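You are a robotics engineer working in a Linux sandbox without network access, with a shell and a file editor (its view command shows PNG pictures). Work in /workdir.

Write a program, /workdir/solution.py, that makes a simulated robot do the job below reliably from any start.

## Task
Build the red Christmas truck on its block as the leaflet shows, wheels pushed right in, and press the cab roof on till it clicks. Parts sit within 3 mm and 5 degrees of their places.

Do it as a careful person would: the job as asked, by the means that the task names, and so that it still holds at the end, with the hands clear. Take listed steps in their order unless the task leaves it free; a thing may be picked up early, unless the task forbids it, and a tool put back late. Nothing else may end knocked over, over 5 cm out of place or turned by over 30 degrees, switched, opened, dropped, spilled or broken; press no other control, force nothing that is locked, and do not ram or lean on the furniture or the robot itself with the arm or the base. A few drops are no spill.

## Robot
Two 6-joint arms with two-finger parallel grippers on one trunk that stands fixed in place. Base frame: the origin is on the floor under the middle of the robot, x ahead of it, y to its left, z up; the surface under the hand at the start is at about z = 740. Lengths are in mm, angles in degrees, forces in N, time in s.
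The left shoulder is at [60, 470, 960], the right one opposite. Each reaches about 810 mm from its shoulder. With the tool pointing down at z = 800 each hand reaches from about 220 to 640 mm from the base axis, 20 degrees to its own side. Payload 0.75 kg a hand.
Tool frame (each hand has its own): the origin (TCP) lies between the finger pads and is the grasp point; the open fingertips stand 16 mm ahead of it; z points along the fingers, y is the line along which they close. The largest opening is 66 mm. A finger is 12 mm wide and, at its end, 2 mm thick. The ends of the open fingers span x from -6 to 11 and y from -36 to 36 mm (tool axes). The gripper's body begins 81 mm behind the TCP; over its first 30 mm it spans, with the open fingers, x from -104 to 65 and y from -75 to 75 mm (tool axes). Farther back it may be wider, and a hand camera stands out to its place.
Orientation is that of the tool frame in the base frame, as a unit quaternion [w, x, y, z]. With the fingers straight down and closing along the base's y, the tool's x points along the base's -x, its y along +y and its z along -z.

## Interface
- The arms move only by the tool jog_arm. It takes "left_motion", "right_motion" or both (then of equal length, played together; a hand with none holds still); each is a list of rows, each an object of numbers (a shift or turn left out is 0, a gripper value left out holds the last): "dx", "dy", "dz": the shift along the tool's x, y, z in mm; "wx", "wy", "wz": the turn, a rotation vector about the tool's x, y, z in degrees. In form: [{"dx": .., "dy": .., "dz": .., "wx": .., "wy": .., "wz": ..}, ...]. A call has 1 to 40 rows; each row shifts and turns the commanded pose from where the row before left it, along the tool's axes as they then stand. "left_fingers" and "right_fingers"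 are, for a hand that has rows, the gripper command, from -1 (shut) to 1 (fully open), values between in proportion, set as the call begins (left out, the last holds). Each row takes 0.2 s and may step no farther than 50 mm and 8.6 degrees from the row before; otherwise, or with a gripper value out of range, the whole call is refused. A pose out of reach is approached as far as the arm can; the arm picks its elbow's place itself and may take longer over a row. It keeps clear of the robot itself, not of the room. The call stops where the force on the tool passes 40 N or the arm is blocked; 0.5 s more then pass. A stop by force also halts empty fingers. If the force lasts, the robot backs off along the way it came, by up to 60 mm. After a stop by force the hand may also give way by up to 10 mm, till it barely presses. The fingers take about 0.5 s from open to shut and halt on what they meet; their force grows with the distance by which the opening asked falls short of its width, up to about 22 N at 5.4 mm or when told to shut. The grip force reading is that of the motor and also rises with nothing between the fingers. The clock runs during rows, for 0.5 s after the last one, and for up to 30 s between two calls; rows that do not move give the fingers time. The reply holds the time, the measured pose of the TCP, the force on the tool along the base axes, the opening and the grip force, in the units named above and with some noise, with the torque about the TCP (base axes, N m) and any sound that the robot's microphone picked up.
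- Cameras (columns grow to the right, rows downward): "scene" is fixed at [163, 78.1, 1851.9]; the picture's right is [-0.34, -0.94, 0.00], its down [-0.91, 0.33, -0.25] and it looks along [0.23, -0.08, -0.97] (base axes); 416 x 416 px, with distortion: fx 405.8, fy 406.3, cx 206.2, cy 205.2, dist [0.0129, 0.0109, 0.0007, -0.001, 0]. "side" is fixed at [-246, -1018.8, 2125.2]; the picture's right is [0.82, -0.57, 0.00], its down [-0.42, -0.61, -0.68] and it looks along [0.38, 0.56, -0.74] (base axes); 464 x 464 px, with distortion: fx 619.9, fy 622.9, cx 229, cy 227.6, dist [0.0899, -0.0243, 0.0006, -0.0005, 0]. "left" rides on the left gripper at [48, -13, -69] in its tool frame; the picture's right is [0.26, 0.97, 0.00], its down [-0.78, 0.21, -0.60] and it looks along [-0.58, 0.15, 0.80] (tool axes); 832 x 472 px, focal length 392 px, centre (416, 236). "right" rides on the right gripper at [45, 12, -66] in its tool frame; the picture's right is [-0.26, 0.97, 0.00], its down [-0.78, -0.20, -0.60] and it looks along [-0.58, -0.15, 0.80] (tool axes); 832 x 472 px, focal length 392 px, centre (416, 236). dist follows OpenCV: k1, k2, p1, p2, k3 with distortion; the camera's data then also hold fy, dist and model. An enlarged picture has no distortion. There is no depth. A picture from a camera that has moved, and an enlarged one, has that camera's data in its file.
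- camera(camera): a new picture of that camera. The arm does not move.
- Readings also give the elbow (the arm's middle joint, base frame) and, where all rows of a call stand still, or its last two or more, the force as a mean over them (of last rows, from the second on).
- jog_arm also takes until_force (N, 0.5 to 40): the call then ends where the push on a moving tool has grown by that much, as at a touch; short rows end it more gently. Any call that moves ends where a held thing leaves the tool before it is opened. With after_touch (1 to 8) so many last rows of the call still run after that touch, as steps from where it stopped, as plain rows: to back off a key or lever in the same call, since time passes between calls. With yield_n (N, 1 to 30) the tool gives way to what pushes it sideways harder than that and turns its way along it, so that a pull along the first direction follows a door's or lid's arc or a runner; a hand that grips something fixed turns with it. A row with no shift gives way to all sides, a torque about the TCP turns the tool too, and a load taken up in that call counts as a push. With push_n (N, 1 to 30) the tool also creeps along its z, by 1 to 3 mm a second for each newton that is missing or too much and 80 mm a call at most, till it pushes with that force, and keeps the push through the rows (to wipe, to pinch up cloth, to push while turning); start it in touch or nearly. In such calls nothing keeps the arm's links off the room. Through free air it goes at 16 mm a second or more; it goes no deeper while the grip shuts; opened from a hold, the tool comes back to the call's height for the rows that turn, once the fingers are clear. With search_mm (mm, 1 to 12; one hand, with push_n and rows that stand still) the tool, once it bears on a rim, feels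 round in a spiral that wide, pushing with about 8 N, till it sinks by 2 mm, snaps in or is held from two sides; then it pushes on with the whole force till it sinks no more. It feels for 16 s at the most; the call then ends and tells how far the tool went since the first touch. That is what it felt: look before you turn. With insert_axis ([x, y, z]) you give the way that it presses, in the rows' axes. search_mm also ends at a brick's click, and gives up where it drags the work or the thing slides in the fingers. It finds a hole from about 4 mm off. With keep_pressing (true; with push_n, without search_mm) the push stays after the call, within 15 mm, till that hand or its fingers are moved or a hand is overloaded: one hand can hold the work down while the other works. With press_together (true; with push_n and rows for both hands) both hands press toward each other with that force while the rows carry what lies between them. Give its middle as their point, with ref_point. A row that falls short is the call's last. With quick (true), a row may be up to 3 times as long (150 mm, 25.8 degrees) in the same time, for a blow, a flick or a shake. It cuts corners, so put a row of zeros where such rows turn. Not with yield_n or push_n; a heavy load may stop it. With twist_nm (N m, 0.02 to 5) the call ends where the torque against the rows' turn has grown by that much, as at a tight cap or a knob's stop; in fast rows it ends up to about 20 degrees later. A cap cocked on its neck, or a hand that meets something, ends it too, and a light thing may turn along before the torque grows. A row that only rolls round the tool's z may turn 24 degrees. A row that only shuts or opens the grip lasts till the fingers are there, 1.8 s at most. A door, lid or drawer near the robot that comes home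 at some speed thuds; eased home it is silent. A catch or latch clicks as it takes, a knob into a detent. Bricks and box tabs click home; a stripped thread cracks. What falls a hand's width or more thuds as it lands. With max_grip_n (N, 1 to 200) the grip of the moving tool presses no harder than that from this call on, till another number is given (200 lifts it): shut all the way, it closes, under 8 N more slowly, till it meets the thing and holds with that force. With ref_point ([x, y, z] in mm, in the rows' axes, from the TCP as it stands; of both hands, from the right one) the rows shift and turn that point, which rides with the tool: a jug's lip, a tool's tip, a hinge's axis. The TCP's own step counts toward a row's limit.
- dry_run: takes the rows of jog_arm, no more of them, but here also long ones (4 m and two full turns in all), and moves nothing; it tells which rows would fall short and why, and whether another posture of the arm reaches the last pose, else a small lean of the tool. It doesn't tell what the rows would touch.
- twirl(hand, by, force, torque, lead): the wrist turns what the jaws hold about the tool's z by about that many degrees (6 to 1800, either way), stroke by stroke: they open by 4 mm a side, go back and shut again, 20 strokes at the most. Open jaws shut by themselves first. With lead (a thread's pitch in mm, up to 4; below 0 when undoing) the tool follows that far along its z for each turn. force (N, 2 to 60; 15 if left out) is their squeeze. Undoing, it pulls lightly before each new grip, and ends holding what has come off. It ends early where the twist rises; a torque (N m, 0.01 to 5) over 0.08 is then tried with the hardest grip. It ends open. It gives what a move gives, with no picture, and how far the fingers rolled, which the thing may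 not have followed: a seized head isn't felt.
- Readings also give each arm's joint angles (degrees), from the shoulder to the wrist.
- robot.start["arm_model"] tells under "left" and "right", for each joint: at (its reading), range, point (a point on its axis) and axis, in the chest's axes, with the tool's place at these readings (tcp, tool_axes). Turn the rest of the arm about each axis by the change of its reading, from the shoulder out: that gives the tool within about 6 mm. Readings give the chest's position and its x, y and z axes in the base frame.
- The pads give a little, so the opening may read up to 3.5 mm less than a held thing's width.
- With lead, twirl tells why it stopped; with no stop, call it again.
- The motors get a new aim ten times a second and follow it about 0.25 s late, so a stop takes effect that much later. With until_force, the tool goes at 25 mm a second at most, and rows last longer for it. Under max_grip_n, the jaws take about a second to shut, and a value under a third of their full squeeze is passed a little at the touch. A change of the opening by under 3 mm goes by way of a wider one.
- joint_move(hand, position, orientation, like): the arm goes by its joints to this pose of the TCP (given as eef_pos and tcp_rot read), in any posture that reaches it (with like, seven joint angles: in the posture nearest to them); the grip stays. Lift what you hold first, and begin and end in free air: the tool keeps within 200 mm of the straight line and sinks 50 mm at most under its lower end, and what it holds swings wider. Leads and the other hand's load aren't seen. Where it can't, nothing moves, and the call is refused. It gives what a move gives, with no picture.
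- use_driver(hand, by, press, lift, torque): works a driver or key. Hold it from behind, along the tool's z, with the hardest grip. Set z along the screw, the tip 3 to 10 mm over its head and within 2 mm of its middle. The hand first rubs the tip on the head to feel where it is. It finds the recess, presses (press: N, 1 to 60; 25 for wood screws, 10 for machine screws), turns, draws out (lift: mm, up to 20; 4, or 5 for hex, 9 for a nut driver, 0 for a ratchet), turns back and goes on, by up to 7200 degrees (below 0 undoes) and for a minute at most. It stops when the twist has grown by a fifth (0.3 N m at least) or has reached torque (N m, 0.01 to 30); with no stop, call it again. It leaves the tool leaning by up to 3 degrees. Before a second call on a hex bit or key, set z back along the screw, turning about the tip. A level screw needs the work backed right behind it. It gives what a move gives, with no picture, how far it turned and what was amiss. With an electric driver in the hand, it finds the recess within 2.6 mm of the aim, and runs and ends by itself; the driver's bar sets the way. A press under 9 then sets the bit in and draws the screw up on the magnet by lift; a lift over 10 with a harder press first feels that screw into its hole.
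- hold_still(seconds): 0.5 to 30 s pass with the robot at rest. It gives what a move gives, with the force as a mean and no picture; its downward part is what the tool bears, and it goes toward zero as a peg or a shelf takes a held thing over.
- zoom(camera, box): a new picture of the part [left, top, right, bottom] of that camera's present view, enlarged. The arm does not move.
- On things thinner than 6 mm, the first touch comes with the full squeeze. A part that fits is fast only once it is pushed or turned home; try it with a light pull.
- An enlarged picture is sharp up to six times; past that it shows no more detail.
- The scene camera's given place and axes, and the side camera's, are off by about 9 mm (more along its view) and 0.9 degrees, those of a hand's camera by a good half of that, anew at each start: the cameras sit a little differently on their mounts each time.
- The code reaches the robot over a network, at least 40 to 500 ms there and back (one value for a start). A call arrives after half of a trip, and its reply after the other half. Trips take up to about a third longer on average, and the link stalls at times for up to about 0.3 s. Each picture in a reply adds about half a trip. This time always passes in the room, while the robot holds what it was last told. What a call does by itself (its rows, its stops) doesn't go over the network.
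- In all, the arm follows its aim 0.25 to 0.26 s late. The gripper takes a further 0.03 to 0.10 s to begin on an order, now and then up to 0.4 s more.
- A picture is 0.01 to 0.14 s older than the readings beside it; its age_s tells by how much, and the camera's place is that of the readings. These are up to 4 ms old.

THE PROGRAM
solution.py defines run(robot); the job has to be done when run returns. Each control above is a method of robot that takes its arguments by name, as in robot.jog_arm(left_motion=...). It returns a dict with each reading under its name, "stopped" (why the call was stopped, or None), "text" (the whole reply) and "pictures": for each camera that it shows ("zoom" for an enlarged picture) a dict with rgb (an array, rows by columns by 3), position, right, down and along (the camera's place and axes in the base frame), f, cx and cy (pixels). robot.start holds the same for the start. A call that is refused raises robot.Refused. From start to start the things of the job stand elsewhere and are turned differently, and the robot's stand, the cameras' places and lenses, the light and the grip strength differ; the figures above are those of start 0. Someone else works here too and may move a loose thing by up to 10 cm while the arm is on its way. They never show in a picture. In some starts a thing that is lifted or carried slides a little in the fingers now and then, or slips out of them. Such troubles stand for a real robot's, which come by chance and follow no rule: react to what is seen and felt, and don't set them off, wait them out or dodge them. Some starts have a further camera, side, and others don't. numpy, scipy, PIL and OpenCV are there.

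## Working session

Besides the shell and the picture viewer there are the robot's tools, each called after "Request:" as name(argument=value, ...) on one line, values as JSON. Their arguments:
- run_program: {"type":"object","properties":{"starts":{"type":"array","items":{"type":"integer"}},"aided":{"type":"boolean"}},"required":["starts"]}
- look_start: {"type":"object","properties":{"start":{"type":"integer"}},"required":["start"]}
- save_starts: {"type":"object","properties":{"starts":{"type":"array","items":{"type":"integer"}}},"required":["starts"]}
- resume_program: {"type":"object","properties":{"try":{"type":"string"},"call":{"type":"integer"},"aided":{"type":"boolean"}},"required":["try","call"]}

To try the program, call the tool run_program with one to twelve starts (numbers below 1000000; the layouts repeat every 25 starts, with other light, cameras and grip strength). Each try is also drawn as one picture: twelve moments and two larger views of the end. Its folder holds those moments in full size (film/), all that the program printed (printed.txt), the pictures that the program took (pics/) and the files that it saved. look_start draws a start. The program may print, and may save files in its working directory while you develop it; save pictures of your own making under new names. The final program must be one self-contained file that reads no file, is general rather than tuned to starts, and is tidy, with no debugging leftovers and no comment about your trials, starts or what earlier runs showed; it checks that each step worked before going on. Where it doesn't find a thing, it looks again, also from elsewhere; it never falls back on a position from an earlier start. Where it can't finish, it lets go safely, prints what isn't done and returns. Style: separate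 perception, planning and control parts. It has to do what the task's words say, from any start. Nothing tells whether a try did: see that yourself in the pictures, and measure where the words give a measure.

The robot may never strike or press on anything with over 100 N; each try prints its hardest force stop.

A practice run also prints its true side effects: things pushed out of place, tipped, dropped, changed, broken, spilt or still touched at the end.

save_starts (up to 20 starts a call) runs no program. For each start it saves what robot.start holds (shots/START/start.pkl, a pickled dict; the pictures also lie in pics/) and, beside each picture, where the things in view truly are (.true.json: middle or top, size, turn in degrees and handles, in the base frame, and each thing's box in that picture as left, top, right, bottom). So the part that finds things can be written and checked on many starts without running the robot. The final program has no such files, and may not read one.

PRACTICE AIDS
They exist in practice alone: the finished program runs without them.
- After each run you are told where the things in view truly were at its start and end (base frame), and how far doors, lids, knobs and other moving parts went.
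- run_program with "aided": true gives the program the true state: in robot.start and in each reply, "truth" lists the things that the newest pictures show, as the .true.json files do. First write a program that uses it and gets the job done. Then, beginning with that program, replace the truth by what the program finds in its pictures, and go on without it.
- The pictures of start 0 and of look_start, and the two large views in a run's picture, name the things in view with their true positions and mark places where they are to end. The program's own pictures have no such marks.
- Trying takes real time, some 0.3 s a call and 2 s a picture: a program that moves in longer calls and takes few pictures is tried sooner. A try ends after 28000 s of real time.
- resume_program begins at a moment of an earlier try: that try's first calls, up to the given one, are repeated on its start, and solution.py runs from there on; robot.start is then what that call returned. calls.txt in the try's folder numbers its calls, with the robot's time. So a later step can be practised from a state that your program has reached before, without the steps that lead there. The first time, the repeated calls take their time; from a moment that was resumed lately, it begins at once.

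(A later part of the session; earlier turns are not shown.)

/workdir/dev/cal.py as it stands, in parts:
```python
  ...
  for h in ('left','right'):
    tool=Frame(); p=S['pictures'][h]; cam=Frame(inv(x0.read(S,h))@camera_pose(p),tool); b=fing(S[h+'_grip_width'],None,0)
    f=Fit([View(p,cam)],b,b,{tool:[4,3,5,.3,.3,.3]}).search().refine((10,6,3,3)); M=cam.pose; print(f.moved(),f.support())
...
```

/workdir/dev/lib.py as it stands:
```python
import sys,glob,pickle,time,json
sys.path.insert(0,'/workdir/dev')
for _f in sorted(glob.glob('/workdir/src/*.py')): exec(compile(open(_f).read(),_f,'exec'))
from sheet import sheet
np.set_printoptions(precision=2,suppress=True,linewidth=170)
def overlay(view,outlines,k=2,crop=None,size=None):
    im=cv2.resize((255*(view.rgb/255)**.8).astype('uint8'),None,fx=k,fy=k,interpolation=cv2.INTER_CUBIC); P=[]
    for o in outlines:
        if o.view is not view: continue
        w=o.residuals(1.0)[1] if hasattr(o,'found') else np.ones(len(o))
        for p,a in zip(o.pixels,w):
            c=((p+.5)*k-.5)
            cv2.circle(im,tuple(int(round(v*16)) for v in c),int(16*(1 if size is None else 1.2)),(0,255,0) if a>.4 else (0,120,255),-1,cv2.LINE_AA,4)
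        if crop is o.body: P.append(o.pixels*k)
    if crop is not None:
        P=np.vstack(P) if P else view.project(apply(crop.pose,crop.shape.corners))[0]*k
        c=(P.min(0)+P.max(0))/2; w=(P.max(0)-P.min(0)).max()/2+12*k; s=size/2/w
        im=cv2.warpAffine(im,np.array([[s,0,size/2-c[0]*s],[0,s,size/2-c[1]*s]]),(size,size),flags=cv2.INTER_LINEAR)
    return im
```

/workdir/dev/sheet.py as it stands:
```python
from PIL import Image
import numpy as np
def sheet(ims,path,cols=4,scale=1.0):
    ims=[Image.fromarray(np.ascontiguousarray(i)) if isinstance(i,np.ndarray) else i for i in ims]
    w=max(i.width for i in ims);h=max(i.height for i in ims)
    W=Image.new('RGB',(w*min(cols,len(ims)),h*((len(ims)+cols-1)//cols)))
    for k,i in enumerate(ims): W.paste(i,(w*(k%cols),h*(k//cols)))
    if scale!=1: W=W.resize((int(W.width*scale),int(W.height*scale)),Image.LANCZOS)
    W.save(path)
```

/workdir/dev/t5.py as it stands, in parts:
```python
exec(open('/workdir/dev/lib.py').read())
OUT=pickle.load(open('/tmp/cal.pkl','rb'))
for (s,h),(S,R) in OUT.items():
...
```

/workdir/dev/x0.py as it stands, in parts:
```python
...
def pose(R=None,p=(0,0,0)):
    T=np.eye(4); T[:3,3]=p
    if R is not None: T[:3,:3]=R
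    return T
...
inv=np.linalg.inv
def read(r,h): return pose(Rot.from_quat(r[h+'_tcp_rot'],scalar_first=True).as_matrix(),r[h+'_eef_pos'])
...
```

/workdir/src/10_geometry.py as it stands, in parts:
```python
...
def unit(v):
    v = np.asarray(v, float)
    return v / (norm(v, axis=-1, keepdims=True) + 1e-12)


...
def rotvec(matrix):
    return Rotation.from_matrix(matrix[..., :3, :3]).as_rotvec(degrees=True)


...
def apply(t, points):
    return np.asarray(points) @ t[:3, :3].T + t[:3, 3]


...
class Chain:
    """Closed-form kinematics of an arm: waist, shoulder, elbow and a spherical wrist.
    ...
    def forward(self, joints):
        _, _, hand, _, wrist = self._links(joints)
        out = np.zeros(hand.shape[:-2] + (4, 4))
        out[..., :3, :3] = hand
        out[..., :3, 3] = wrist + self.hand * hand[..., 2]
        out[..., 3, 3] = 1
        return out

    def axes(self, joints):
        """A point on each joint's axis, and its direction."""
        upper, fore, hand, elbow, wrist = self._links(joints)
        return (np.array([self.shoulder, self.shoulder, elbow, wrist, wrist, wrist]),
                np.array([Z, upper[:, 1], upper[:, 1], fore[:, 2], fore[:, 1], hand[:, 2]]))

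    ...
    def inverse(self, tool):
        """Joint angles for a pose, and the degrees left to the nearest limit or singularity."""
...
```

```bash
cd /workdir && cat > /tmp/t7.py <<'EOF'
exec(open('/workdir/dev/lib.py').read())
import x0
S,Q0,L=pickle.load(open(f'runs/008_start10/d.pkl','rb'))
h='right';q0=Q0[1]
ch=Chain(S['arm_model'][h],pose([0,0,960]))
for tag,d,r in L[:36]:
    T=x0.read(r,h); Tc=ch.forward(q0+d)
    print(tag,round(d[0],1),np.array(r[h+'_joint angles']),np.array(r[h+'_eef_pos']),Tc[:3,3]-T[:3,3],np.array(r[h+'_contact_force']),rotvec(Tc@inv(T)))
print(L[3][2]['text']); print(L[28][2]['text'])
EOF
python /tmp/t7.py
```

```text
s -2.0 [33.  32.3  0.  77.1 -1.8 36.4 28. ] [ 570.5 -142.9  917.5] [ 1.74  0.6  23.84] [15.1 10.6 -2.1] [ 1.29 -2.3   0.08]
s -1.0 [34.  32.2  0.  77.1 -1.3 36.4 28.9] [ 563.4 -133.1  917.1] [ 2.9   1.99 18.56] [ 1.   0.3 -1.5] [ 1.25 -1.39 -0.18]
s -0.8 [34.  32.2  0.  77.  -0.6 37.1 28.9] [ 561.6 -132.8  917. ] [ 3.47  3.92 17.53] [-6.4 -5.4 -2.8] [ 1.13 -1.69 -0.03]
s -0.6 [34.3 32.2  0.  76.8 -0.6 37.1 29. ] [ 561.  -130.3  918.2] [ 2.82  3.64 15.2 ] [-2.5 -3.  -1.6] [ 1.16 -1.36 -0.09]
s -0.4 [34.4 32.2  0.  76.7 -0.2 37.3 29. ] [ 559.6 -128.4  918.7] [ 2.96  3.97 13.56] [-9.8 -6.  -1.6] [ 1.09 -1.25 -0.21]
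s -0.2 [34.7 32.2  0.  76.7 -0.2 37.3 29.5] [ 557.9 -125.8  918.9] [ 3.39  3.59 12.23] [-7.8 -5.9 -0.6] [ 0.96 -1.07 -0.1 ]
s -0.0 [34.8 32.4  0.  76.2  0.2 38.  29.8] [ 557.2 -124.6  919.6] [ 2.8  4.6 10.4] [-11.3  -8.8  -0.5] [ 0.8  -1.28  0.18]
s 0.2 [35.1 32.5  0.  76.1  0.2 38.  30. ] [ 555.3 -121.8  918.5] [ 3.4   4.01 10.37] [-10.4  -7.1   0.5] [ 0.86 -1.03 -0.  ]
s 0.4 [35.2 32.7  0.  75.8  0.5 38.4 30.2] [ 554.4 -119.6  917.8] [2.98 4.02 9.94] [-12.   -8.6  -0.2] [ 0.75 -1.21  0.06]
s 0.6 [35.6 32.9  0.  75.7  0.5 38.4 30.5] [ 552.4 -116.5  916.7] [3.65 3.12 9.91] [-9.7 -8.2  0.2] [ 0.89 -1.09 -0.  ]
s 0.8 [35.6 33.2  0.  75.4  0.9 38.7 30.7] [ 551.7 -115.2  914.8] [ 3.    4.02 10.68] [-11.9  -7.7  -0.3] [ 0.75 -1.17  0.19]
s 1.0 [35.9 33.2  0.  75.4  0.9 38.7 30.9] [ 550.  -112.5  914.4] [3.34 3.52 9.96] [-11.   -8.6  -0.7] [ 0.94 -0.9  -0.07]
s 0.8 [35.9 33.3  0.  75.2  0.9 38.7 30.7] [ 550.4 -112.4  914.9] [ 4.3   1.22 10.58] [-11.7  -8.9   0.1] [ 0.81 -1.24 -0.05]
s 0.6 [35.8 33.3  0.  75.2  0.7 38.7 30.6] [ 552.  -113.9  914.8] [ 4.05  0.52 11.81] [-3.3 -2.2  1.3] [ 0.81 -1.34 -0.06]
s 0.4 [35.4 33.3  0.  75.2  0.7 38.1 30.4] [ 555.2 -115.4  916. ] [ 2.18 -0.18 11.74] [6.3 4.9 1.8] [ 0.4  -1.08 -0.01]
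s 0.2 [35.3 33.3  0.  75.4  0.4 38.  30.2] [ 556.1 -117.8  915. ] [ 2.6   0.01 13.87] [6.5 3.9 1.3] [ 0.62 -1.28  0.01]
s 0.0 [35.1 33.3  0.  75.4  0.2 38.  30.2] [ 557.3 -119.7  915. ] [ 2.7 -0.3 15. ] [ 4.8  3.3 -1.1] [ 0.68 -1.63  0.21]
s -0.2 [34.9 33.3  0.  75.7  0.1 37.7 29.8] [ 558.5 -122.3  913.6] [ 2.79  0.09 17.53] [11.   7.6  0.1] [ 0.7  -1.71  0.08]
s -0.4 [34.7 33.3  0.  75.9 -0.1 37.6 29.8] [ 559.6 -124.8  912.7] [ 2.96  0.37 19.56] [11.5  7.8 -1.4] [ 0.88 -1.92  0.22]
s -0.6 [34.5 33.2  0.  75.9 -1.  37.6 29.8] [ 561.5 -127.5  912.9] [ 2.32  0.84 20.5 ] [ 5.   3.8 -2.9] [ 1.46 -1.74  0.17]
s -0.8 [34.3 33.2  0.  76.2 -0.6 37.1 29.3] [ 562.5 -129.   912.2] [ 2.57  0.12 22.33] [14.3  9.4 -1.3] [ 1.1  -2.08  0.14]
s -1.0 [34.2 33.2  0.  76.5 -1.  36.8 29.2] [ 563.1 -130.4  910.9] [ 3.2  -0.71 24.76] [12.5  8.3 -3.1] [ 1.21 -2.13  0.04]
s -1.2 [33.9 33.   0.  76.6 -1.1 36.8 28.9] [ 564.7 -133.8  912.4] [ 2.82  0.46 24.4 ] [12.9  9.1 -3.7] [ 1.2  -2.22  0.03]
s -1.4 [33.7 32.8  0.  76.7 -1.1 36.8 28.5] [ 565.9 -135.9  914.2] [ 2.82  0.32 23.73] [15.  10.8 -2.3] [ 1.29 -2.31  0.05]
s -1.6 [33.4 32.6  0.  77.1 -1.3 36.1 28.4] [ 567.5 -137.9  914.3] [ 2.41  0.09 24.77] [13.  8. -3.] [ 1.13 -2.16  0.04]
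w -1.6 [33.4 32.5  0.  77.2 -1.5 36.1 28.4] [ 567.7 -138.5  914.8] [ 2.21  0.69 24.27] [10.5  6.6 -3.5] [ 1.22 -2.01  0.08]
w -1.6 [33.4 32.4  0.  77.2 -1.5 36.1 28.4] [ 567.6 -138.6  915.3] [ 2.31  0.79 23.77] [ 8.9  6.3 -3.4] [ 1.22 -2.01  0.08]
w -1.6 [33.4 32.4  0.  77.2 -1.5 36.2 28.4] [ 567.3 -138.6  915.9] [ 2.61  0.79 23.17] [ 9.8  5.9 -3.3] [ 1.13 -1.89 -0.04]
w -1.6 [33.4 32.3  0.  77.3 -1.5 36.2 28.4] [ 567.3 -138.7  916.4] [ 2.61  0.89 22.67] [ 9.1  5.3 -3.4] [ 1.13 -1.89 -0.04]
w -1.6 [33.4 32.2  0.  77.3 -1.5 36.2 28.4] [ 567.3 -138.9  916.8] [ 2.61  1.09 22.27] [ 7.4  6.  -3.3] [ 1.13 -1.89 -0.04]
w -1.6 [33.4 32.2  0.  77.3 -1.5 36.2 28.4] [ 567.3 -139.   917.3] [ 2.61  1.19 21.77] [ 7.3  4.7 -2.4] [ 1.09 -1.8   0.09]
p 0.1 [35.  35.   0.  74.4  2.4 36.5 29.6] [ 561.8 -112.8  906.9] [ 3.58  4.32 11.4 ] [-11.2  -8.    0.2] [ 1.   -1.04  0.09]
d1.01 0.1 [35.1 35.7  0.  73.6  2.7 37.  29.6] [ 562.2 -110.7  904.1] [ 3.18  2.22 14.2 ] [-2.7 -1.7 -1.9] [ 0.89 -1.42  0.11]
p 2.0 [36.8 33.4  0.  75.9 -2.3 39.1 30.2] [ 545.6 -113.4  908.1] [ 1.56  2.13 22.76] [10.7  8.  -3.5] [ 0.95 -2.01  0.3 ]
d1.01 2.0 [36.9 33.3  0.  76.  -2.5 39.7 30.2] [ 543.5 -113.6  907.9] [ 3.66  2.33 22.96] [ 2.5  3.  -3.7] [ 1.35 -2.32  0.24]
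p -1.0 [33.9 33.9  0.  75.2 -0.3 36.  29.5] [ 570.1 -127.4  913.4] [ 5.02  3.78 10.79] [-10.9  -7.6   1.6] [ 0.92 -1.49  0.14]
time: 8.8
left_eef_pos: [391.4, 147.4, 924.5]
left_tcp_rot: [0.081, 0.591, 0.802, -0.016]
left_contact_force: [-8.6, 7.6, -1.0]
left_torque: [-0.18, -0.11, 0.02]
left_grip_width: 65.9
left_grasp_force: 0.0
left_joint angles: [44.0, 17.9, 0.0, 92.8, 0.6, 59.9, -29.1]
left_elbow: [166.9, 366.9, 1226.9]
right_eef_pos: [561.0, -130.3, 918.2]
right_tcp_rot: [0.25, -0.046, 0.956, 0.149]
right_contact_force: [-2.5, -3.0, -1.6]
right_torque: [0.04, 0.09, -0.01]
right_grip_width: 65.9
right_grasp_force: 0.2
right_joint angles: [34.3, 32.2, 0.0, 76.8, -0.6, 37.1, 29.0]
right_elbow: [234.2, -352.0, 1182.0]
left joints allow a turn about the tool's z of: [140.0, -200.0]
right joints allow a turn about the tool's z of: [140.0, -200.0]
chest position: [0.3, -0.1, 959.8]
chest axes: [[1.0, 0.0, 0.0], [0.0, 1.0, 0.0], [0.0, 0.0, 1.0]]
time: 40.0
left_eef_pos: [385.4, 141.1, 921.6]
left_tcp_rot: [0.082, 0.588, 0.804, -0.022]
left_contact_force: [4.0, -4.4, -2.2]
left_mean force: [5.36, -5.11, -2.18]
left_torque: [0.07, -0.06, -0.02]
left_grip_width: 65.9
left_grasp_force: 0.1
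left_joint angles: [44.8, 18.0, 0.0, 93.2, 1.3, 59.1, -28.2]
left_elbow: [166.0, 364.8, 1226.9]
right_eef_pos: [567.3, -138.7, 916.4]
right_tcp_rot: [0.259, -0.05, 0.954, 0.143]
right_contact_force: [9.1, 5.3, -3.4]
right_mean force: [9.02, 5.89, -3.11]
right_torque: [0.11, -0.03, -0.03]
right_grip_width: 65.9
right_grasp_force: 0.0
right_joint angles: [33.4, 32.3, 0.0, 77.3, -1.5, 36.2, 28.4]
right_elbow: [236.1, -354.0, 1181.9]
left joints allow a turn about the tool's z of: [140.0, -200.0]
right joints allow a turn about the tool's z of: [140.0, -200.0]
chest position: [0.3, -0.1, 959.8]
chest axes: [[1.0, 0.0, 0.0], [0.0, 1.0, 0.0], [0.0, 0.0, 1.0]]
```

```bash
cd /workdir
cat > /tmp/t8.py <<'EOF'
exec(open('/workdir/dev/lib.py').read())
for s in range(25):
    S=pickle.load(open(f'shots/{s}/start.pkl','rb'))
    T={}
    for f in glob.glob(f'shots/{s}/**/*.true.json',recursive=True):
        j=json.load(open(f))
        for t in (j if isinstance(j,list) else j.get('things',j)):
            T[t['name'],tuple(t.get('middle',t.get('top',[0])))]=t
    g=[k[1] for k in T if 'grille' in k[0]][0]
    ch=Chain(S['arm_model']['left'],pose([0,0,960]))
    far=sorted([(int(np.hypot(k[1][0]-60,470-abs(k[1][1]))),k[0].split()[-1]) for k in T])[-4:]
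    print(s,g[0]+25,g[1]-245,ch.shoulder,far)
print(ch.low,ch.high)
EOF
python /tmp/t8.py; sed -n 1,40p dev/dims.py
```

```text
exec(open('/workdir/dev/lib.py').read())
import inspect
from scipy.spatial import cKDTree
BUILD={'board':board_shape,'truck chassis':chassis_shape,'truck wheel':wheel_shape,'bed side':bed_side_shape,'stake rail':rail_shape,'little fir tree':tree_shape,'truck hood':hood_shape,'truck cab':cab_shape,'radiator grille':grille_shape,'tailgate':tailgate_shape,'cab roof':roof_shape}
PAR={n:{k:np.array(p.default,float) for k,p in inspect.signature(f).parameters.items()} for n,f in BUILD.items()}
def mk(n,P=None): return BUILD[n](**{k:(float(v) if v.ndim==0 else tuple(v)) for k,v in (P or PAR[n]).items()})
SH={n:mk(n) for n in BUILD}
IDX=[(n,k,i) for n in PAR for k in PAR[n] for i in range(PAR[n][k].size)]
P0=np.array([PAR[n][k].flat[i] for n,k,i in IDX])
table=Body('table',Shape([box((250,0,-19),(900,1300,20),TABLE)]))
def tpose(t,K):
    c=SH[t['name']].corners; T=pose(np.array(t['centre'])-K,rot((0,0,t['yaw'])))
    return T@pose(-(c.min(0)+c.max(0))/2)
def mkworld(truth):
    c=[t for t in truth if t['name']=='radiator grille'][0]['centre']; K=np.array([c[0]+25,c[1]-245,749])
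    board=Body('board',SH['board']); ch=Body('truck chassis',SH['truck chassis'],pose((0,0,36)))
    parts=[Body(t['name'],SH[t['name']],tpose(t,K)) for t in truth if t['name'] in SH and t['name']!='truck chassis' and t['tilt']==0]
    for b,t in zip(parts,[t for t in truth if t['name'] in SH and t['name']!='truck chassis' and t['tilt']==0]):
        b.local[2,3]+=t['foot_top_z'][0]-749-apply(b.pose,b.shape.corners)[:,2].min()
    return K,board,ch,parts
def fixed_sets():
    out=[]
    for s in (0,2,3,11):
        D=pickle.load(open(f'/workdir/runs/005_start{s}/d.pkl','rb')); K,board,ch,parts=mkworld(D['start']['truth'])
        sc=[table,board,ch]+parts; views=[]; free={}
        for pics in (D['tiles']+[p for t,p in D['z'][:15]],[p for t,p in D['zs'][:15]]):
            cam=Frame(inv(pose(K))@camera_pose(pics[0])); piv=Frame(); cam.attach(piv); V=[View(p,cam) for p in pics]
            for it in range(3): f=Fit(V,[board,ch]+parts,sc,{piv:[20,20,10,.6,.6,.6]}).search()
            f.refine(); print(s,f.support(board),f.support(ch)); views+=V; free[piv]=[15,15,10,.6,.6,.6]
        for b in parts:
            free[b]=[1,1,.5 if 'wheel' in b.name else .02,.05,.05,1]
        out.append(Fit(views,[board,ch]+parts,sc,free))
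    return out
def dimfit(fits,reaches,sig=3):
  for reach in reaches:
    dE={}
    for j,(n,k,i) in enumerate(IDX):
        P={a:b.copy() for a,b in PAR[n].items()}; P[k].flat[i]+=1e-3
        e0=SH[n].edges; e1=mk(n,P).edges; d,ix=cKDTree(e1[:,:3]).query(e0[:,:3])
        dE.setdefault(n,[]).append((j,np.where(d[:,None]<.01,(e1[ix,:3]-e0[:,:3])*1e3,0)))Traceback (most recent call last):
  File "/tmp/t8.py", line 11, in <module>
    far=sorted([(int(np.hypot(k[1][0]-60,470-abs(k[1][1]))),k[0].split()[-1]) for k in T])[-4:]
                                                 ~~~~^^^
IndexError: tuple index out of range
```

```bash
cd /workdir && ls shots/0 shots/0/pics; head -c 700 $(ls shots/0/pics/*scene*.true.json); sed -i "s/t.get('middle',t.get('top',\[0\]))/t['centre']/" /tmp/t8.py; python /tmp/t8.py
```

```text
shots/0:
pics
start.pkl

shots/0/pics:
000_left.json
000_left.png
000_left.true.json
000_right.json
000_right.png
000_right.true.json
000_scene.json
000_scene.png
000_scene.true.json
000_side.json
000_side.png
000_side.true.json
{"time_s": 0.0, "things": [{"name": "truck wheel", "centre": [290.0, 74.0, 771.0], "size": [46.0, 36.0, 45.0], "yaw": 180.0, "tilt": 0, "foot_top_z": [749.0, 794.0], "box": [180, 249, 196, 266]}, {"name": "truck wheel", "centre": [370.0, 74.0, 771.0], "size": [46.0, 36.0, 45.0], "yaw": 180.0, "tilt": 0, "foot_top_z": [749.0, 794.0], "box": [171, 221, 186, 238]}, {"name": "bed side", "centre": [481.0, 68.0, 766.0], "size": [116.0, 30.0, 34.0], "yaw": -96.0, "tilt": 0, "foot_top_z": [749.0, 783.0], "box": [154, 178, 189, 195]}, {"name": "stake rail", "centre": [622.0, 99.0, 762.0], "size": [112.0, 12.0, 44.0], "yaw": 89.0, "tilt": 0, "foot_top_z": [740.0, 784.0], "box": [132, 140, 161, 153]}, 0 425.0 -50.0 [ 60. 470. 960.] [(577, 'rail'),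 (582, 'side'), (650, 'tree'), (673, 'rail')]
1 425.0 -50.0 [ 60. 470. 960.] [(554, 'chassis'), (567, 'rail'), (624, 'tree'), (630, 'side')]
2 475.0 50.0 [ 60. 470. 960.] [(588, 'chassis'), (595, 'rail'), (615, 'side'), (737, 'tree')]
3 425.0 50.0 [ 60. 470. 960.] [(591, 'tree'), (600, 'rail'), (601, 'side'), (712, 'side')]
4 525.0 0.0 [ 60. 470. 960.] [(647, 'rail'), (659, 'chassis'), (677, 'tree'), (731, 'tree')]
5 425.0 100.0 [ 60. 470. 960.] [(546, 'tree'), (553, 'rail'), (587, 'side'), (622, 'side')]
6 475.0 0.0 [ 60. 470. 960.] [(596, 'side'), (625, 'chassis'), (650, 'tree'), (669, 'side')]
7 525.0 50.0 [ 60. 470. 960.] [(640, 'side'), (665, 'rail'), (666, 'tree'), (694, 'side')]
8 525.0 -50.0 [ 60. 470. 960.] [(641, 'side'), (651, 'rail'), (663, 'side'), (673, 'rail')]
9 475.0 -50.0 [ 60. 470. 960.] [(565, 'tree'), (603, 'tree'), (632, 'wheel'), (735, 'side')]
10 475.0 -50.0 [ 60. 470. 960.] [(637, 'tree'), (641, 'tree'), (655, 'rail'), (687, 'side')]
11 475.0 -50.0 [ 60. 470. 960.] [(624, 'rail'), (626, 'side'), (658, 'tree'), (686, 'side')]
12 425.0 50.0 [ 60. 470. 960.] [(554, 'chassis'), (575, 'side'), (654, 'rail'), (659, 'rail')]
13 525.0 -50.0 [ 60. 470. 960.] [(653, 'tree'), (656, 'rail'), (666, 'side'), (678, 'side')]
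14 425.0 0.0 [ 60. 470. 960.] [(593, 'chassis'), (593, 'side'), (598, 'side'), (631, 'rail')]
15 475.0 50.0 [ 60. 470. 960.] [(636, 'tree'), (640, 'rail'), (640, 'tree'), (716, 'side')]
16 425.0 0.0 [ 60. 470. 960.] [(587, 'side'), (592, 'tree'), (593, 'chassis'), (703, 'rail')]
17 475.0 100.0 [ 60. 470. 960.] [(585, 'tree'), (627, 'side'), (650, 'tree'), (725, 'rail')]
18 425.0 50.0 [ 60. 470. 960.] [(588, 'rail'), (597, 'tree'), (612, 'rail'), (720, 'side')]
19 525.0 0.0 [ 60. 470. 960.] [(628, 'rail'), (664, 'side'), (681, 'tree'), (697, 'rail')]
20 475.0 50.0 [ 60. 470. 960.] [(604, 'side'), (669, 'side'), (725, 'tree'), (732, 'tree')]
21 475.0 -50.0 [ 60. 470. 960.] [(588, 'chassis'), (599, 'rail'), (610, 'side'), (626, 'side')]
22 425.0 50.0 [ 60. 470. 960.] [(546, 'side'), (554, 'chassis'), (658, 'side'), (661, 'rail')]
23 425.0 0.0 [ 60. 470. 960.] [(544, 'side'), (593, 'chassis'), (596, 'tree'), (602, 'side')]
24 475.0 0.0 [ 60. 470. 960.] [(604, 'tree'), (625, 'chassis'), (632, 'rail'), (636, 'side')]
[-175.01  -92.78   -9.21 -174.97 -105.04 -175.06] [174.99  81.22 166.79 175.03 125.96 174.94]
```

```bash
cd /workdir
cat > /tmp/t9.py <<'EOF'
exec(open('/workdir/dev/lib.py').read())
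import x0
D=pickle.load(open('runs/006_start3/d.pkl','rb'))
for k,v in D.items():
    print(k,type(v),len(v))
    if k not in('start','views') and isinstance(v,list): print([type(a) for a in v[0]])
EOF
python /tmp/t9.py; cat dev/sheet.py; ls runs/006_start3/pics | grep -v json | grep -v -e left -e right
```

```text
start <class 'dict'> 24
K <class 'numpy.ndarray'> 3
views <class 'list'> 60
scene <class 'dict'> 12
grip <class 'list'> 4
[<class 'dict'>, <class 'list'>]
from PIL import Image
import numpy as np
def sheet(ims,path,cols=4,scale=1.0):
    ims=[Image.fromarray(np.ascontiguousarray(i)) if isinstance(i,np.ndarray) else i for i in ims]
    w=max(i.width for i in ims);h=max(i.height for i in ims)
    W=Image.new('RGB',(w*min(cols,len(ims)),h*((len(ims)+cols-1)//cols)))
    for k,i in enumerate(ims): W.paste(i,(w*(k%cols),h*(k//cols)))
    if scale!=1: W=W.resize((int(W.width*scale),int(W.height*scale)),Image.LANCZOS)
    W.save(path)
000_scene.png
000_side.png
003_scene.png
079_zoom.png
080_zoom.png
084_zoom.png
085_zoom.png
089_zoom.png
090_zoom.png
093_zoom.png
094_zoom.png
```

```bash
cd /workdir && cat > /tmp/t9.py <<'EOF'
exec(open('/workdir/dev/lib.py').read())
import x0
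ims=[]
for s in (3,10):
  D=pickle.load(open(f'runs/006_start{s}/d.pkl','rb'))
  for r,ps in D['grip']:
    for p in ps:
      h=min(('left','right'),key=lambda h:abs(r[h+'_eef_pos'][1]))
      T=x0.read(r,h); print(s,h,unit(apply(inv(T),p['position'])),p['rgb'].shape)
      ims.append(cv2.resize((255*(p['rgb']/255)**.55).astype('uint8'),(400,400)))
sheet(ims,'/tmp/a.png',4)
EOF
python /tmp/t9.py
```

```text
3 left [-0.84 -0.54  0.11] (416, 416, 3)
3 left [-0.84 -0.54  0.11] (416, 416, 3)
3 left [ 0.56 -0.14 -0.81] (472, 832, 3)
3 left [-0.84 -0.53  0.1 ] (416, 416, 3)
3 left [-0.84 -0.53  0.1 ] (416, 416, 3)
3 left [ 0.56 -0.14 -0.81] (472, 832, 3)
3 left [-0.53  0.84  0.1 ] (416, 416, 3)
3 left [-0.53  0.84  0.1 ] (416, 416, 3)
3 left [ 0.57 -0.15 -0.81] (472, 832, 3)
3 left [0.73 0.68 0.1 ] (416, 416, 3)
3 left [0.73 0.68 0.1 ] (416, 416, 3)
3 left [ 0.56 -0.15 -0.81] (472, 832, 3)
10 left [-0.92 -0.37  0.12] (416, 416, 3)
10 left [-0.92 -0.37  0.12] (416, 416, 3)
10 left [ 0.56 -0.14 -0.81] (472, 832, 3)
10 left [-0.92 -0.37  0.12] (416, 416, 3)
10 left [-0.92 -0.37  0.12] (416, 416, 3)
10 left [ 0.56 -0.14 -0.81] (472, 832, 3)
10 left [-0.37  0.92  0.12] (416, 416, 3)
10 left [-0.37  0.92  0.12] (416, 416, 3)
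10 left [ 0.57 -0.15 -0.81] (472, 832, 3)
10 left [0.84 0.53 0.12] (416, 416, 3)
10 left [0.84 0.53 0.12] (416, 416, 3)
10 left [ 0.56 -0.15 -0.81] (472, 832, 3)
```

View /tmp/a.png

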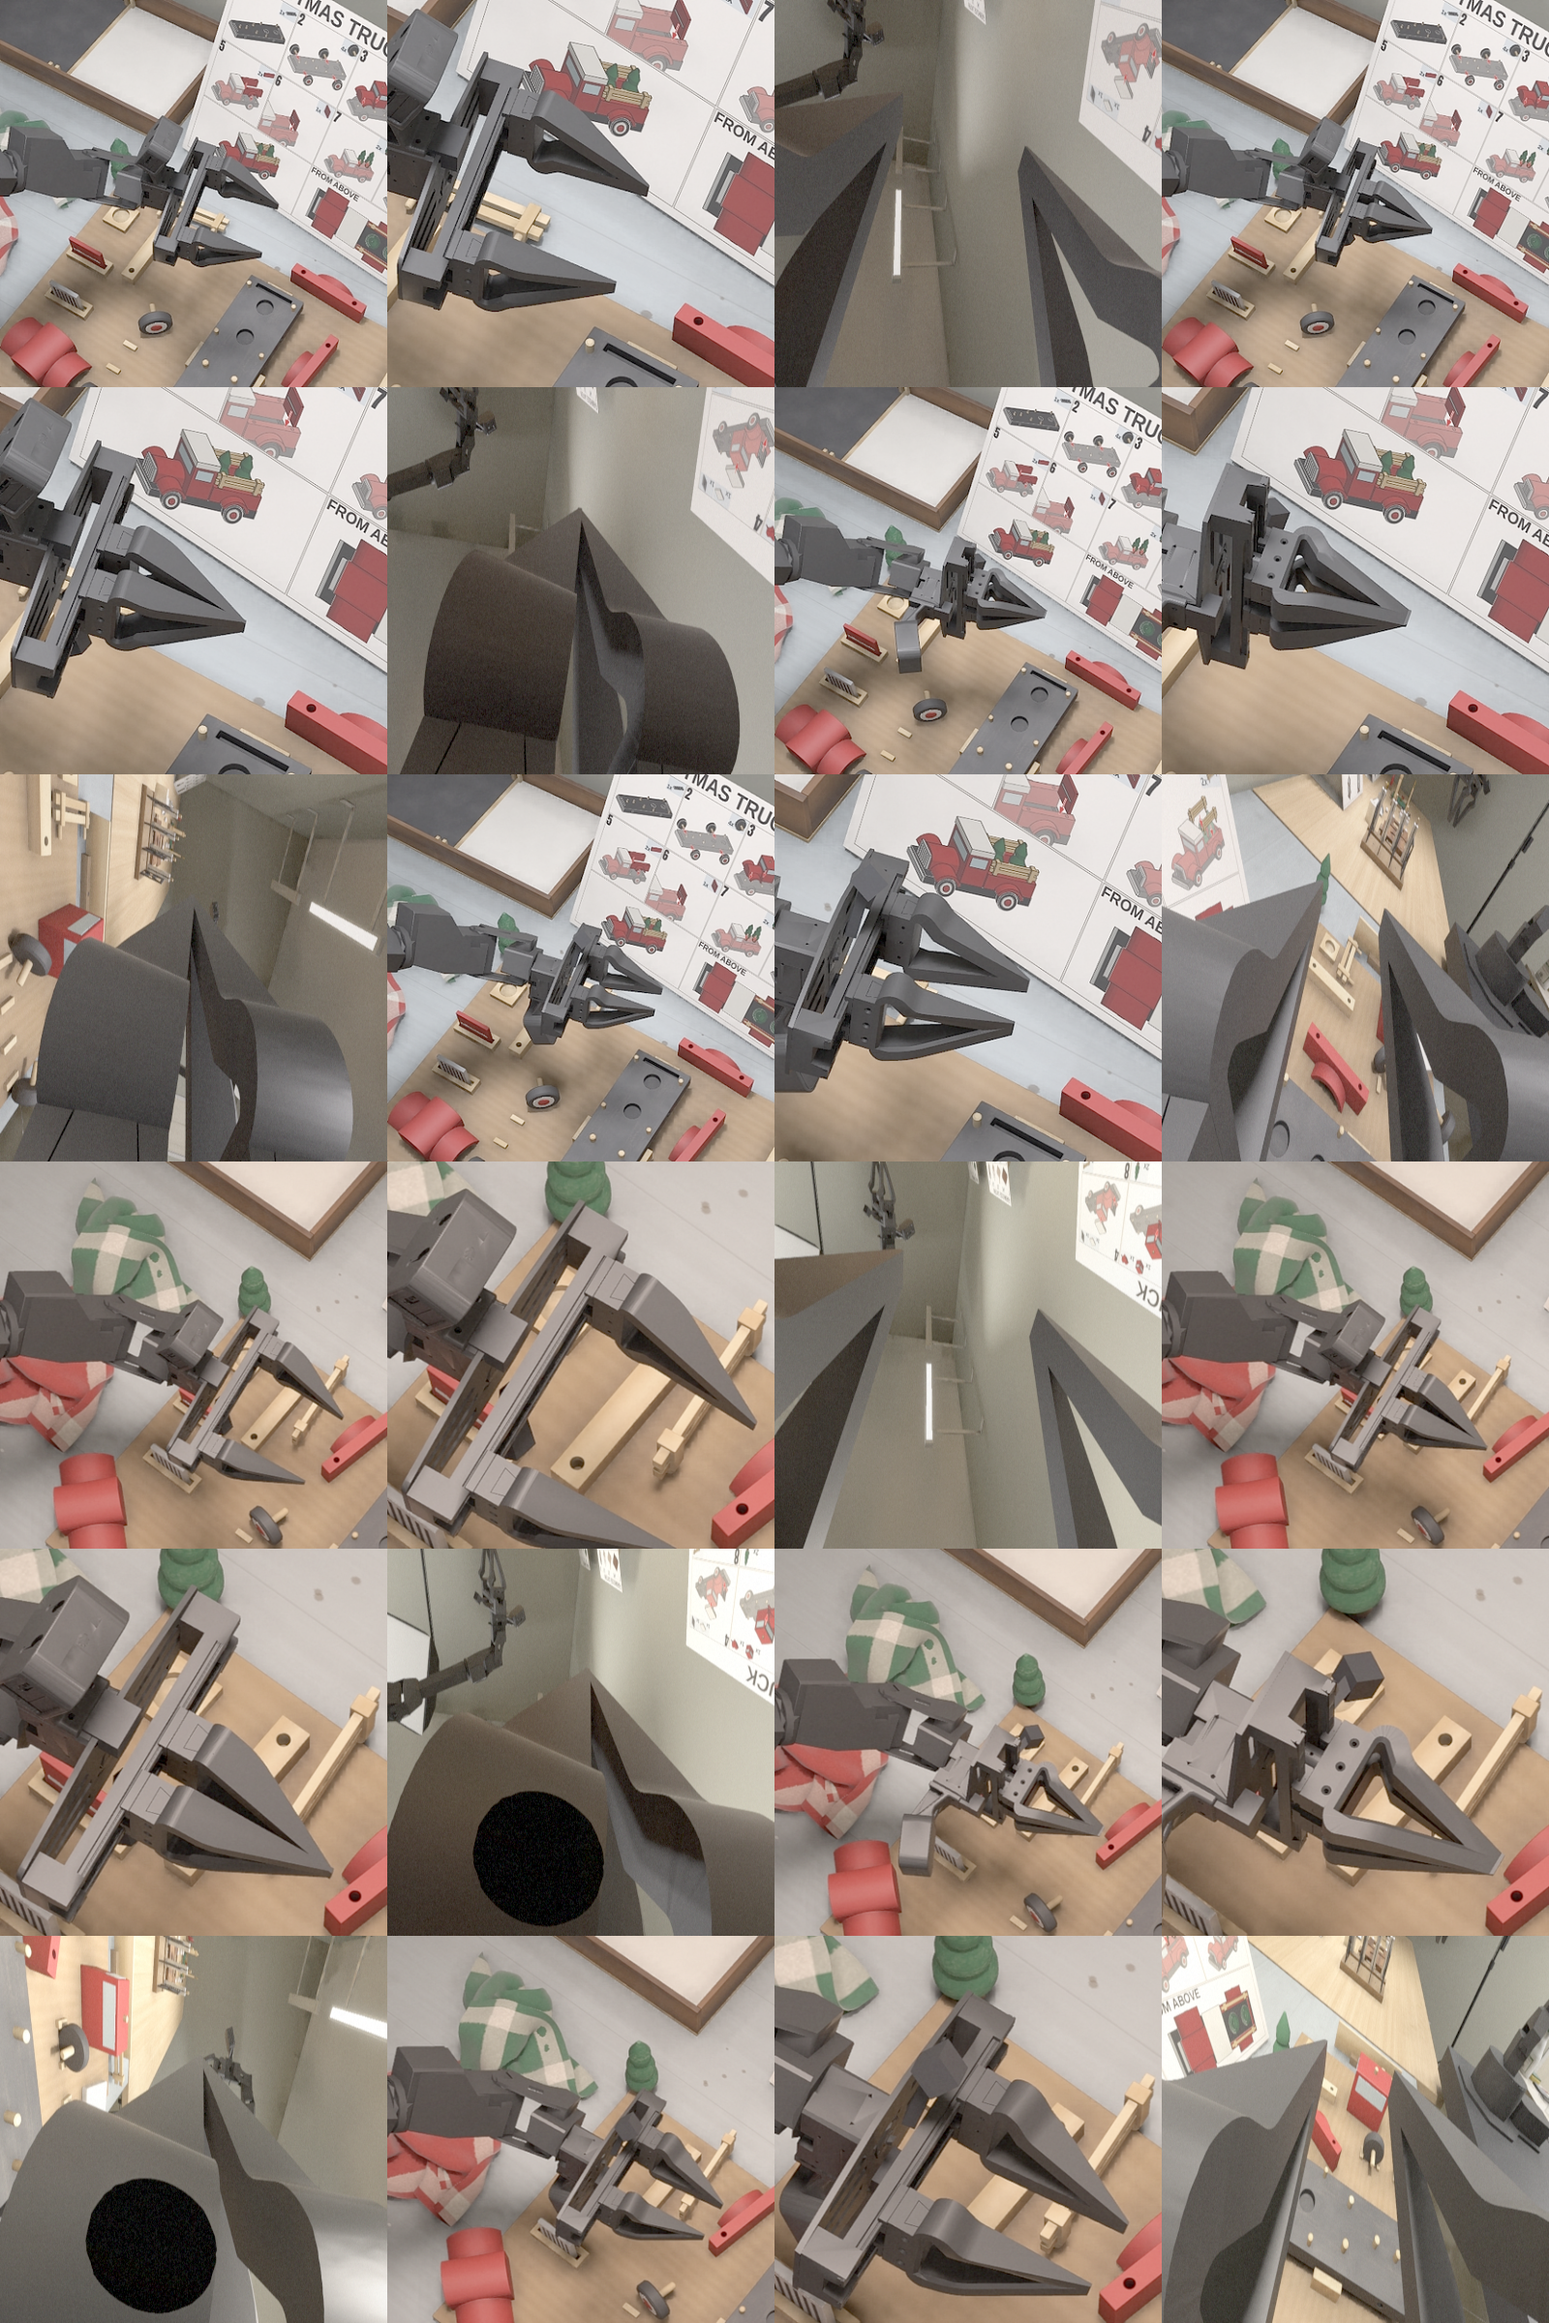

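```bash
cd /workdir && cat > /tmp/t10.py <<'EOF'
exec(open('/workdir/dev/lib.py').read())
OUT=pickle.load(open('/tmp/cal.pkl','rb'))
import matplotlib; matplotlib.use('Agg'); import matplotlib.pyplot as plt
fig,ax=plt.subplots(2,3,figsize=(13,7))
for (s,h),(S,R) in OUT.items():
    ch=Chain(S['arm_model'][h],pose([0,0,960])); DQ=[]; G=[]
    for Tc,T,Tt,r,sup,cov in R:
        q=ch.inverse(T)[0]; P,A=ch.axes(q); DQ.append(ch.inverse(Tc)[0]-q)
        ms=[(1,.9,(P[1]+P[2])/2),(2,.7,(P[2]+P[3])/2),(5,.8,apply(T,(-8,0,-105)))]
        G.append([sum(m*9.81*np.cross(c-P[j],-Z)@A[j]/1000 for k,m,c in ms if k>=j) for j in range(6)])
    G=np.array(G);DQ=np.array(DQ)
    for j in range(6): ax.flat[j].plot(G[:,j],DQ[:,j],'.')
plt.tight_layout(); plt.savefig('/tmp/a.png',dpi=80)
p=S['pictures']['left']; print({k:v for k,v in p.items() if k!='rgb'})
EOF
python /tmp/t10.py
```

```text
Traceback (most recent call last):
  File "/tmp/t10.py", line 3, in <module>
    import matplotlib; matplotlib.use('Agg'); import matplotlib.pyplot as plt
    ^^^^^^^^^^^^^^^^^
ModuleNotFoundError: No module named 'matplotlib'
```

View /tmp/a.png

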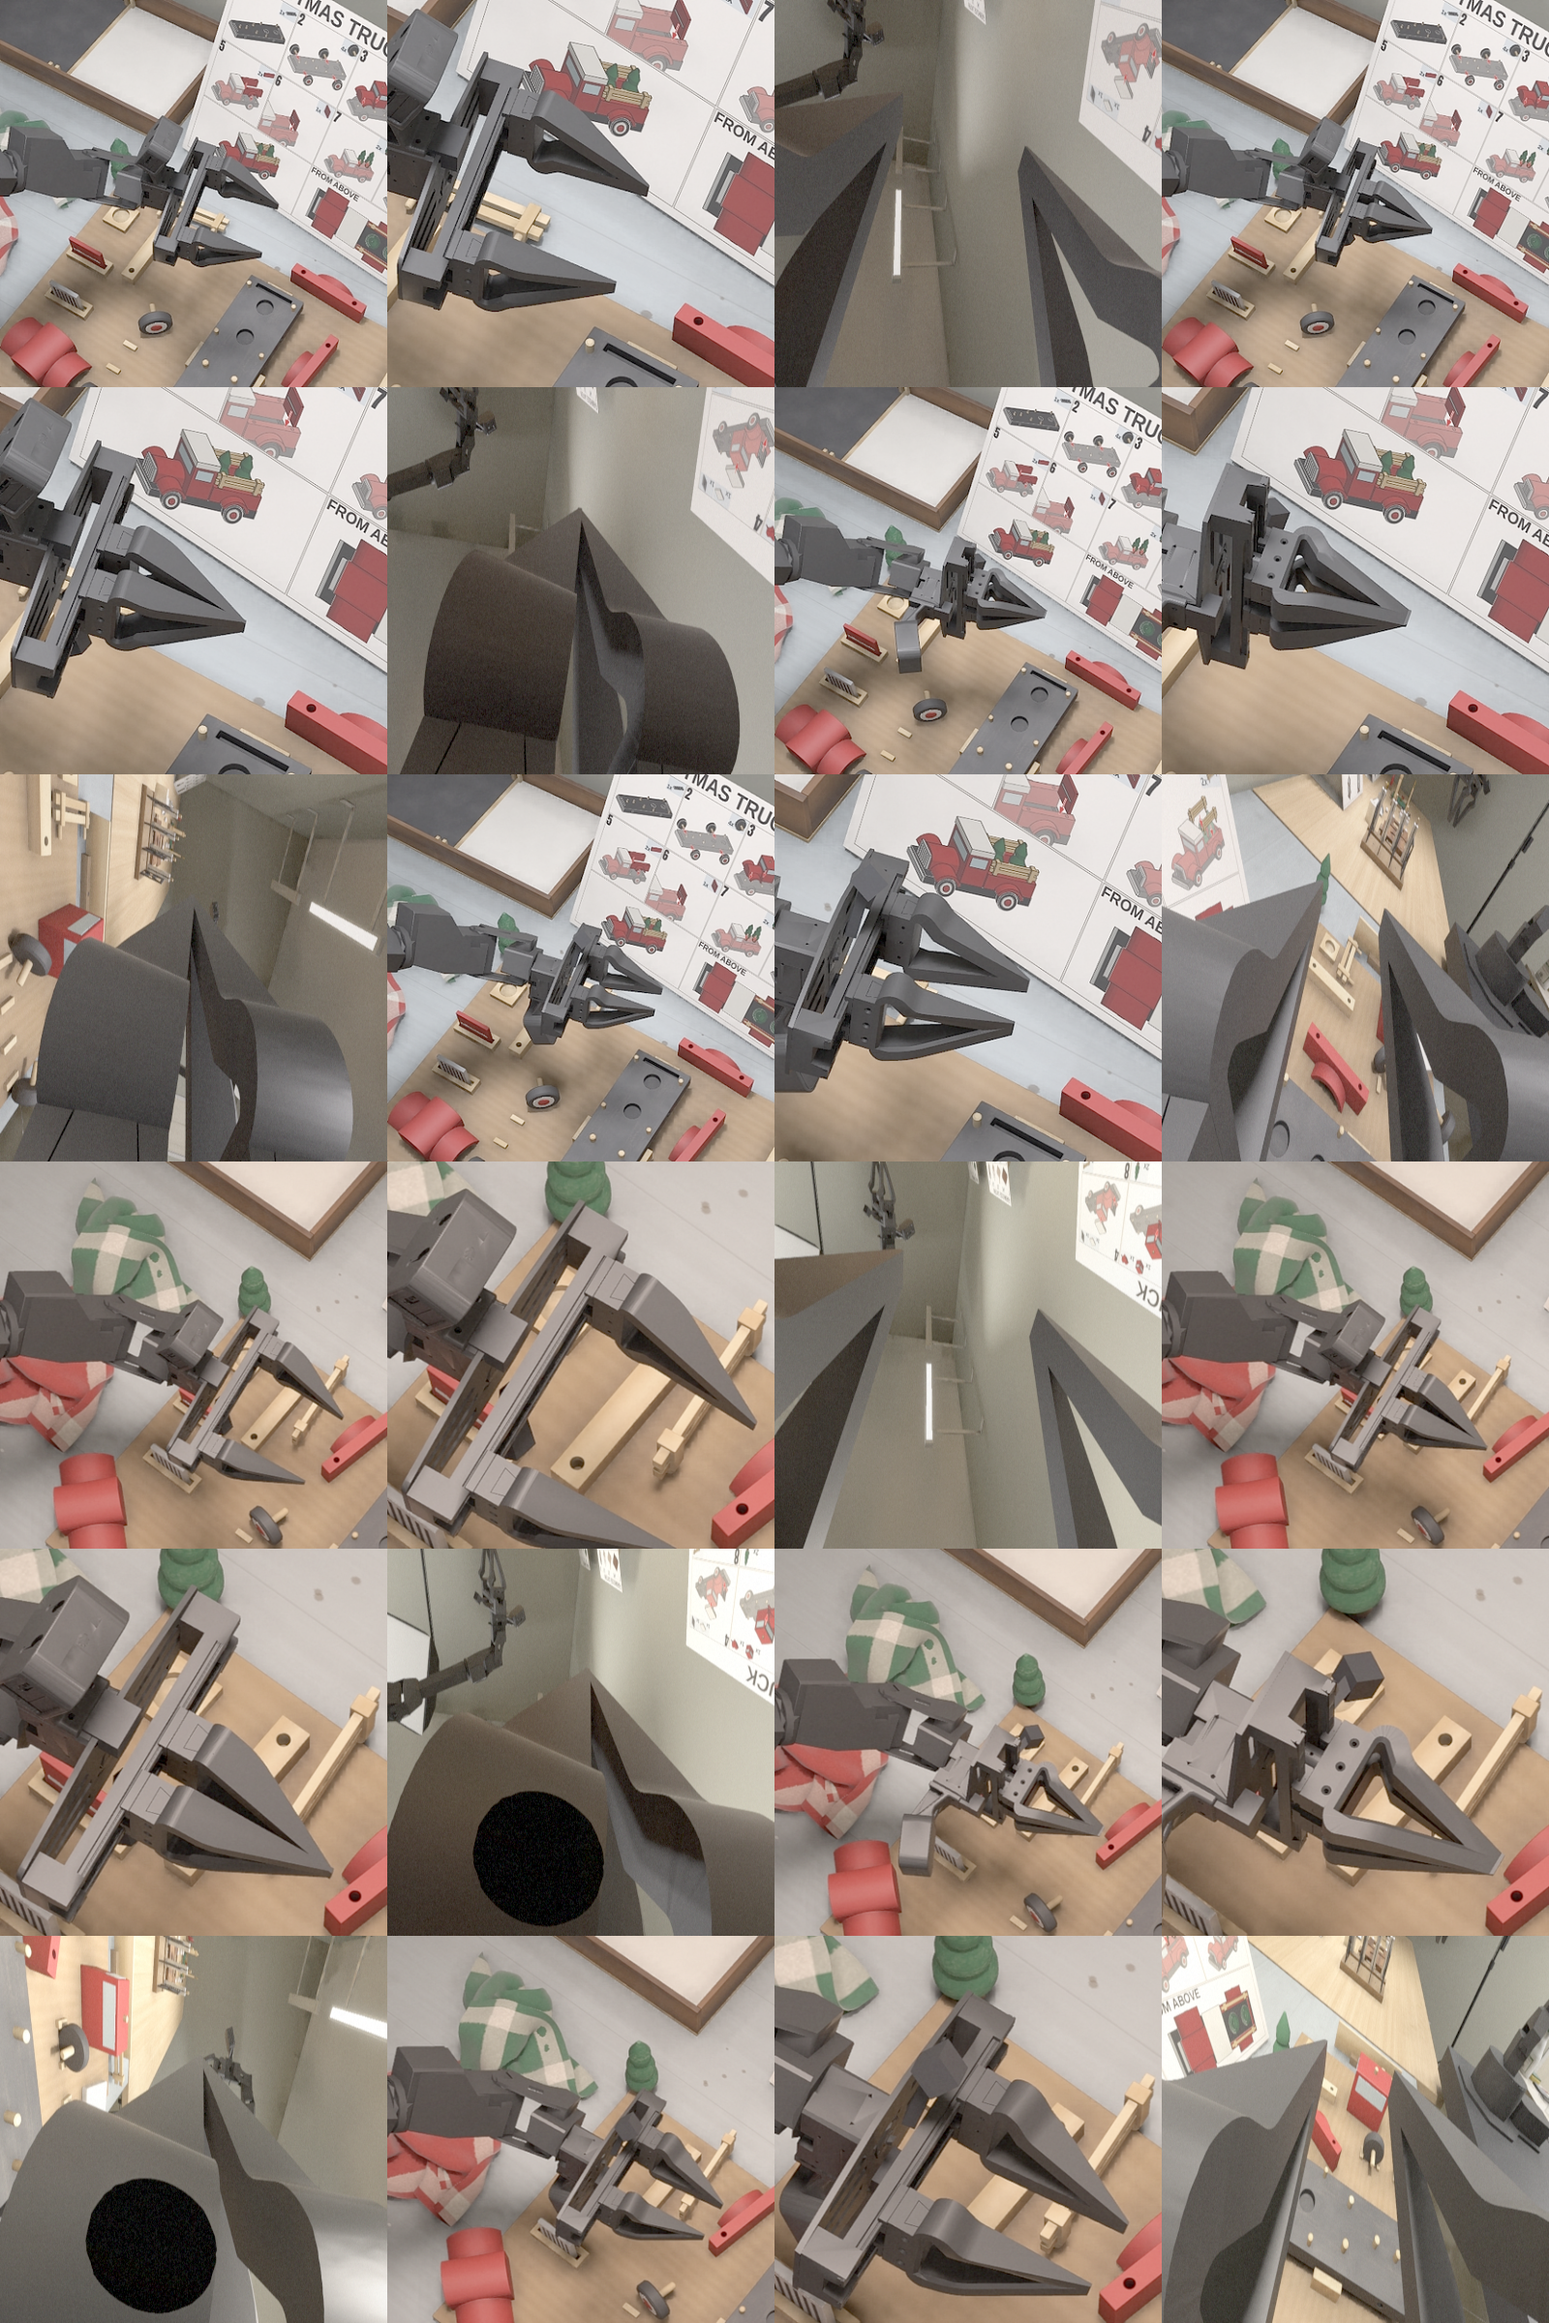

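```bash
cd /workdir && rm /tmp/a.png; cat >> dev/lib.py <<'EOF'
def plot(series,w=400,h=280,line=False):
    im=np.full((h,w,3),255,'uint8'); A=np.vstack([np.c_[x,y] for x,y in series]); lo,hi=A.min(0),A.max(0)+1e-9
    f=lambda P:np.c_[40+(P[:,0]-lo[0])/(hi[0]-lo[0])*(w-50),h-20-(P[:,1]-lo[1])/(hi[1]-lo[1])*(h-30)].astype(int)
    for k in (0,1):
        st=10**np.floor(np.log10((hi[k]-lo[k])/2)); st*=[1,2,5][int(np.searchsorted([8,14],(hi[k]-lo[k])/st))]
        for v in np.arange(np.ceil(lo[k]/st)*st,hi[k],st):
            p=f(np.array([[v,v]]))[0]; cv2.line(im,*(((p[0],0),(p[0],h-18)) if k==0 else ((38,p[1]),(w,p[1]))),(220,220,220))
            cv2.putText(im,'%g'%round(v,4),(p[0]-8,h-5) if k==0 else (0,p[1]+4),0,.38,(0,0,0))
    for (x,y),c in zip(series,[(255,0,0),(0,150,0),(0,0,255),(200,0,200),(0,170,170),(0,0,0)]*9):
        P=f(np.c_[x,y])
        for p in P: cv2.circle(im,tuple(p),2,c,-1)
        if line: cv2.polylines(im,[P],False,c)
    return im
EOF
cat > /tmp/t10.py <<'EOF'
exec(open('/workdir/dev/lib.py').read())
OUT=pickle.load(open('/tmp/cal.pkl','rb')); A_=[]
for (s,h),(S,R) in OUT.items():
    ch=Chain(S['arm_model'][h],pose([0,0,960])); DQ=[]; G=[]
    for Tc,T,Tt,r,sup,cov in R:
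        q=ch.inverse(T)[0]; P,A=ch.axes(q); DQ.append(ch.inverse(Tc)[0]-q)
        ms=[(1,.9,(P[1]+P[2])/2),(2,.7,(P[2]+P[3])/2),(5,.8,apply(T,(-8,0,-105)))]
        G.append([sum(m*9.81*np.cross(c-P[j],-Z)@A[j]/1000 for k,m,c in ms if k>=j) for j in range(6)])
    A_.append((np.array(G),np.array(DQ)))
sheet([plot([(G[:,j],D[:,j]) for G,D in A_]) for j in range(6)],'/tmp/a.png',3)
p=S['pictures']['left']; print({k:np.array(v).tolist() for k,v in p.items() if k!='rgb'})
EOF
python /tmp/t10.py
```

```text
{'position': [283.8, 109.7, 1083.2], 'right': [-0.2513, 0.9678, 0.0144], 'down': [0.7831, 0.1945, 0.5907], 'along': [0.5689, 0.1597, -0.8068], 'f': 391.9, 'cx': 416.0, 'cy': 236.0, 'age_s': 0.026}
```

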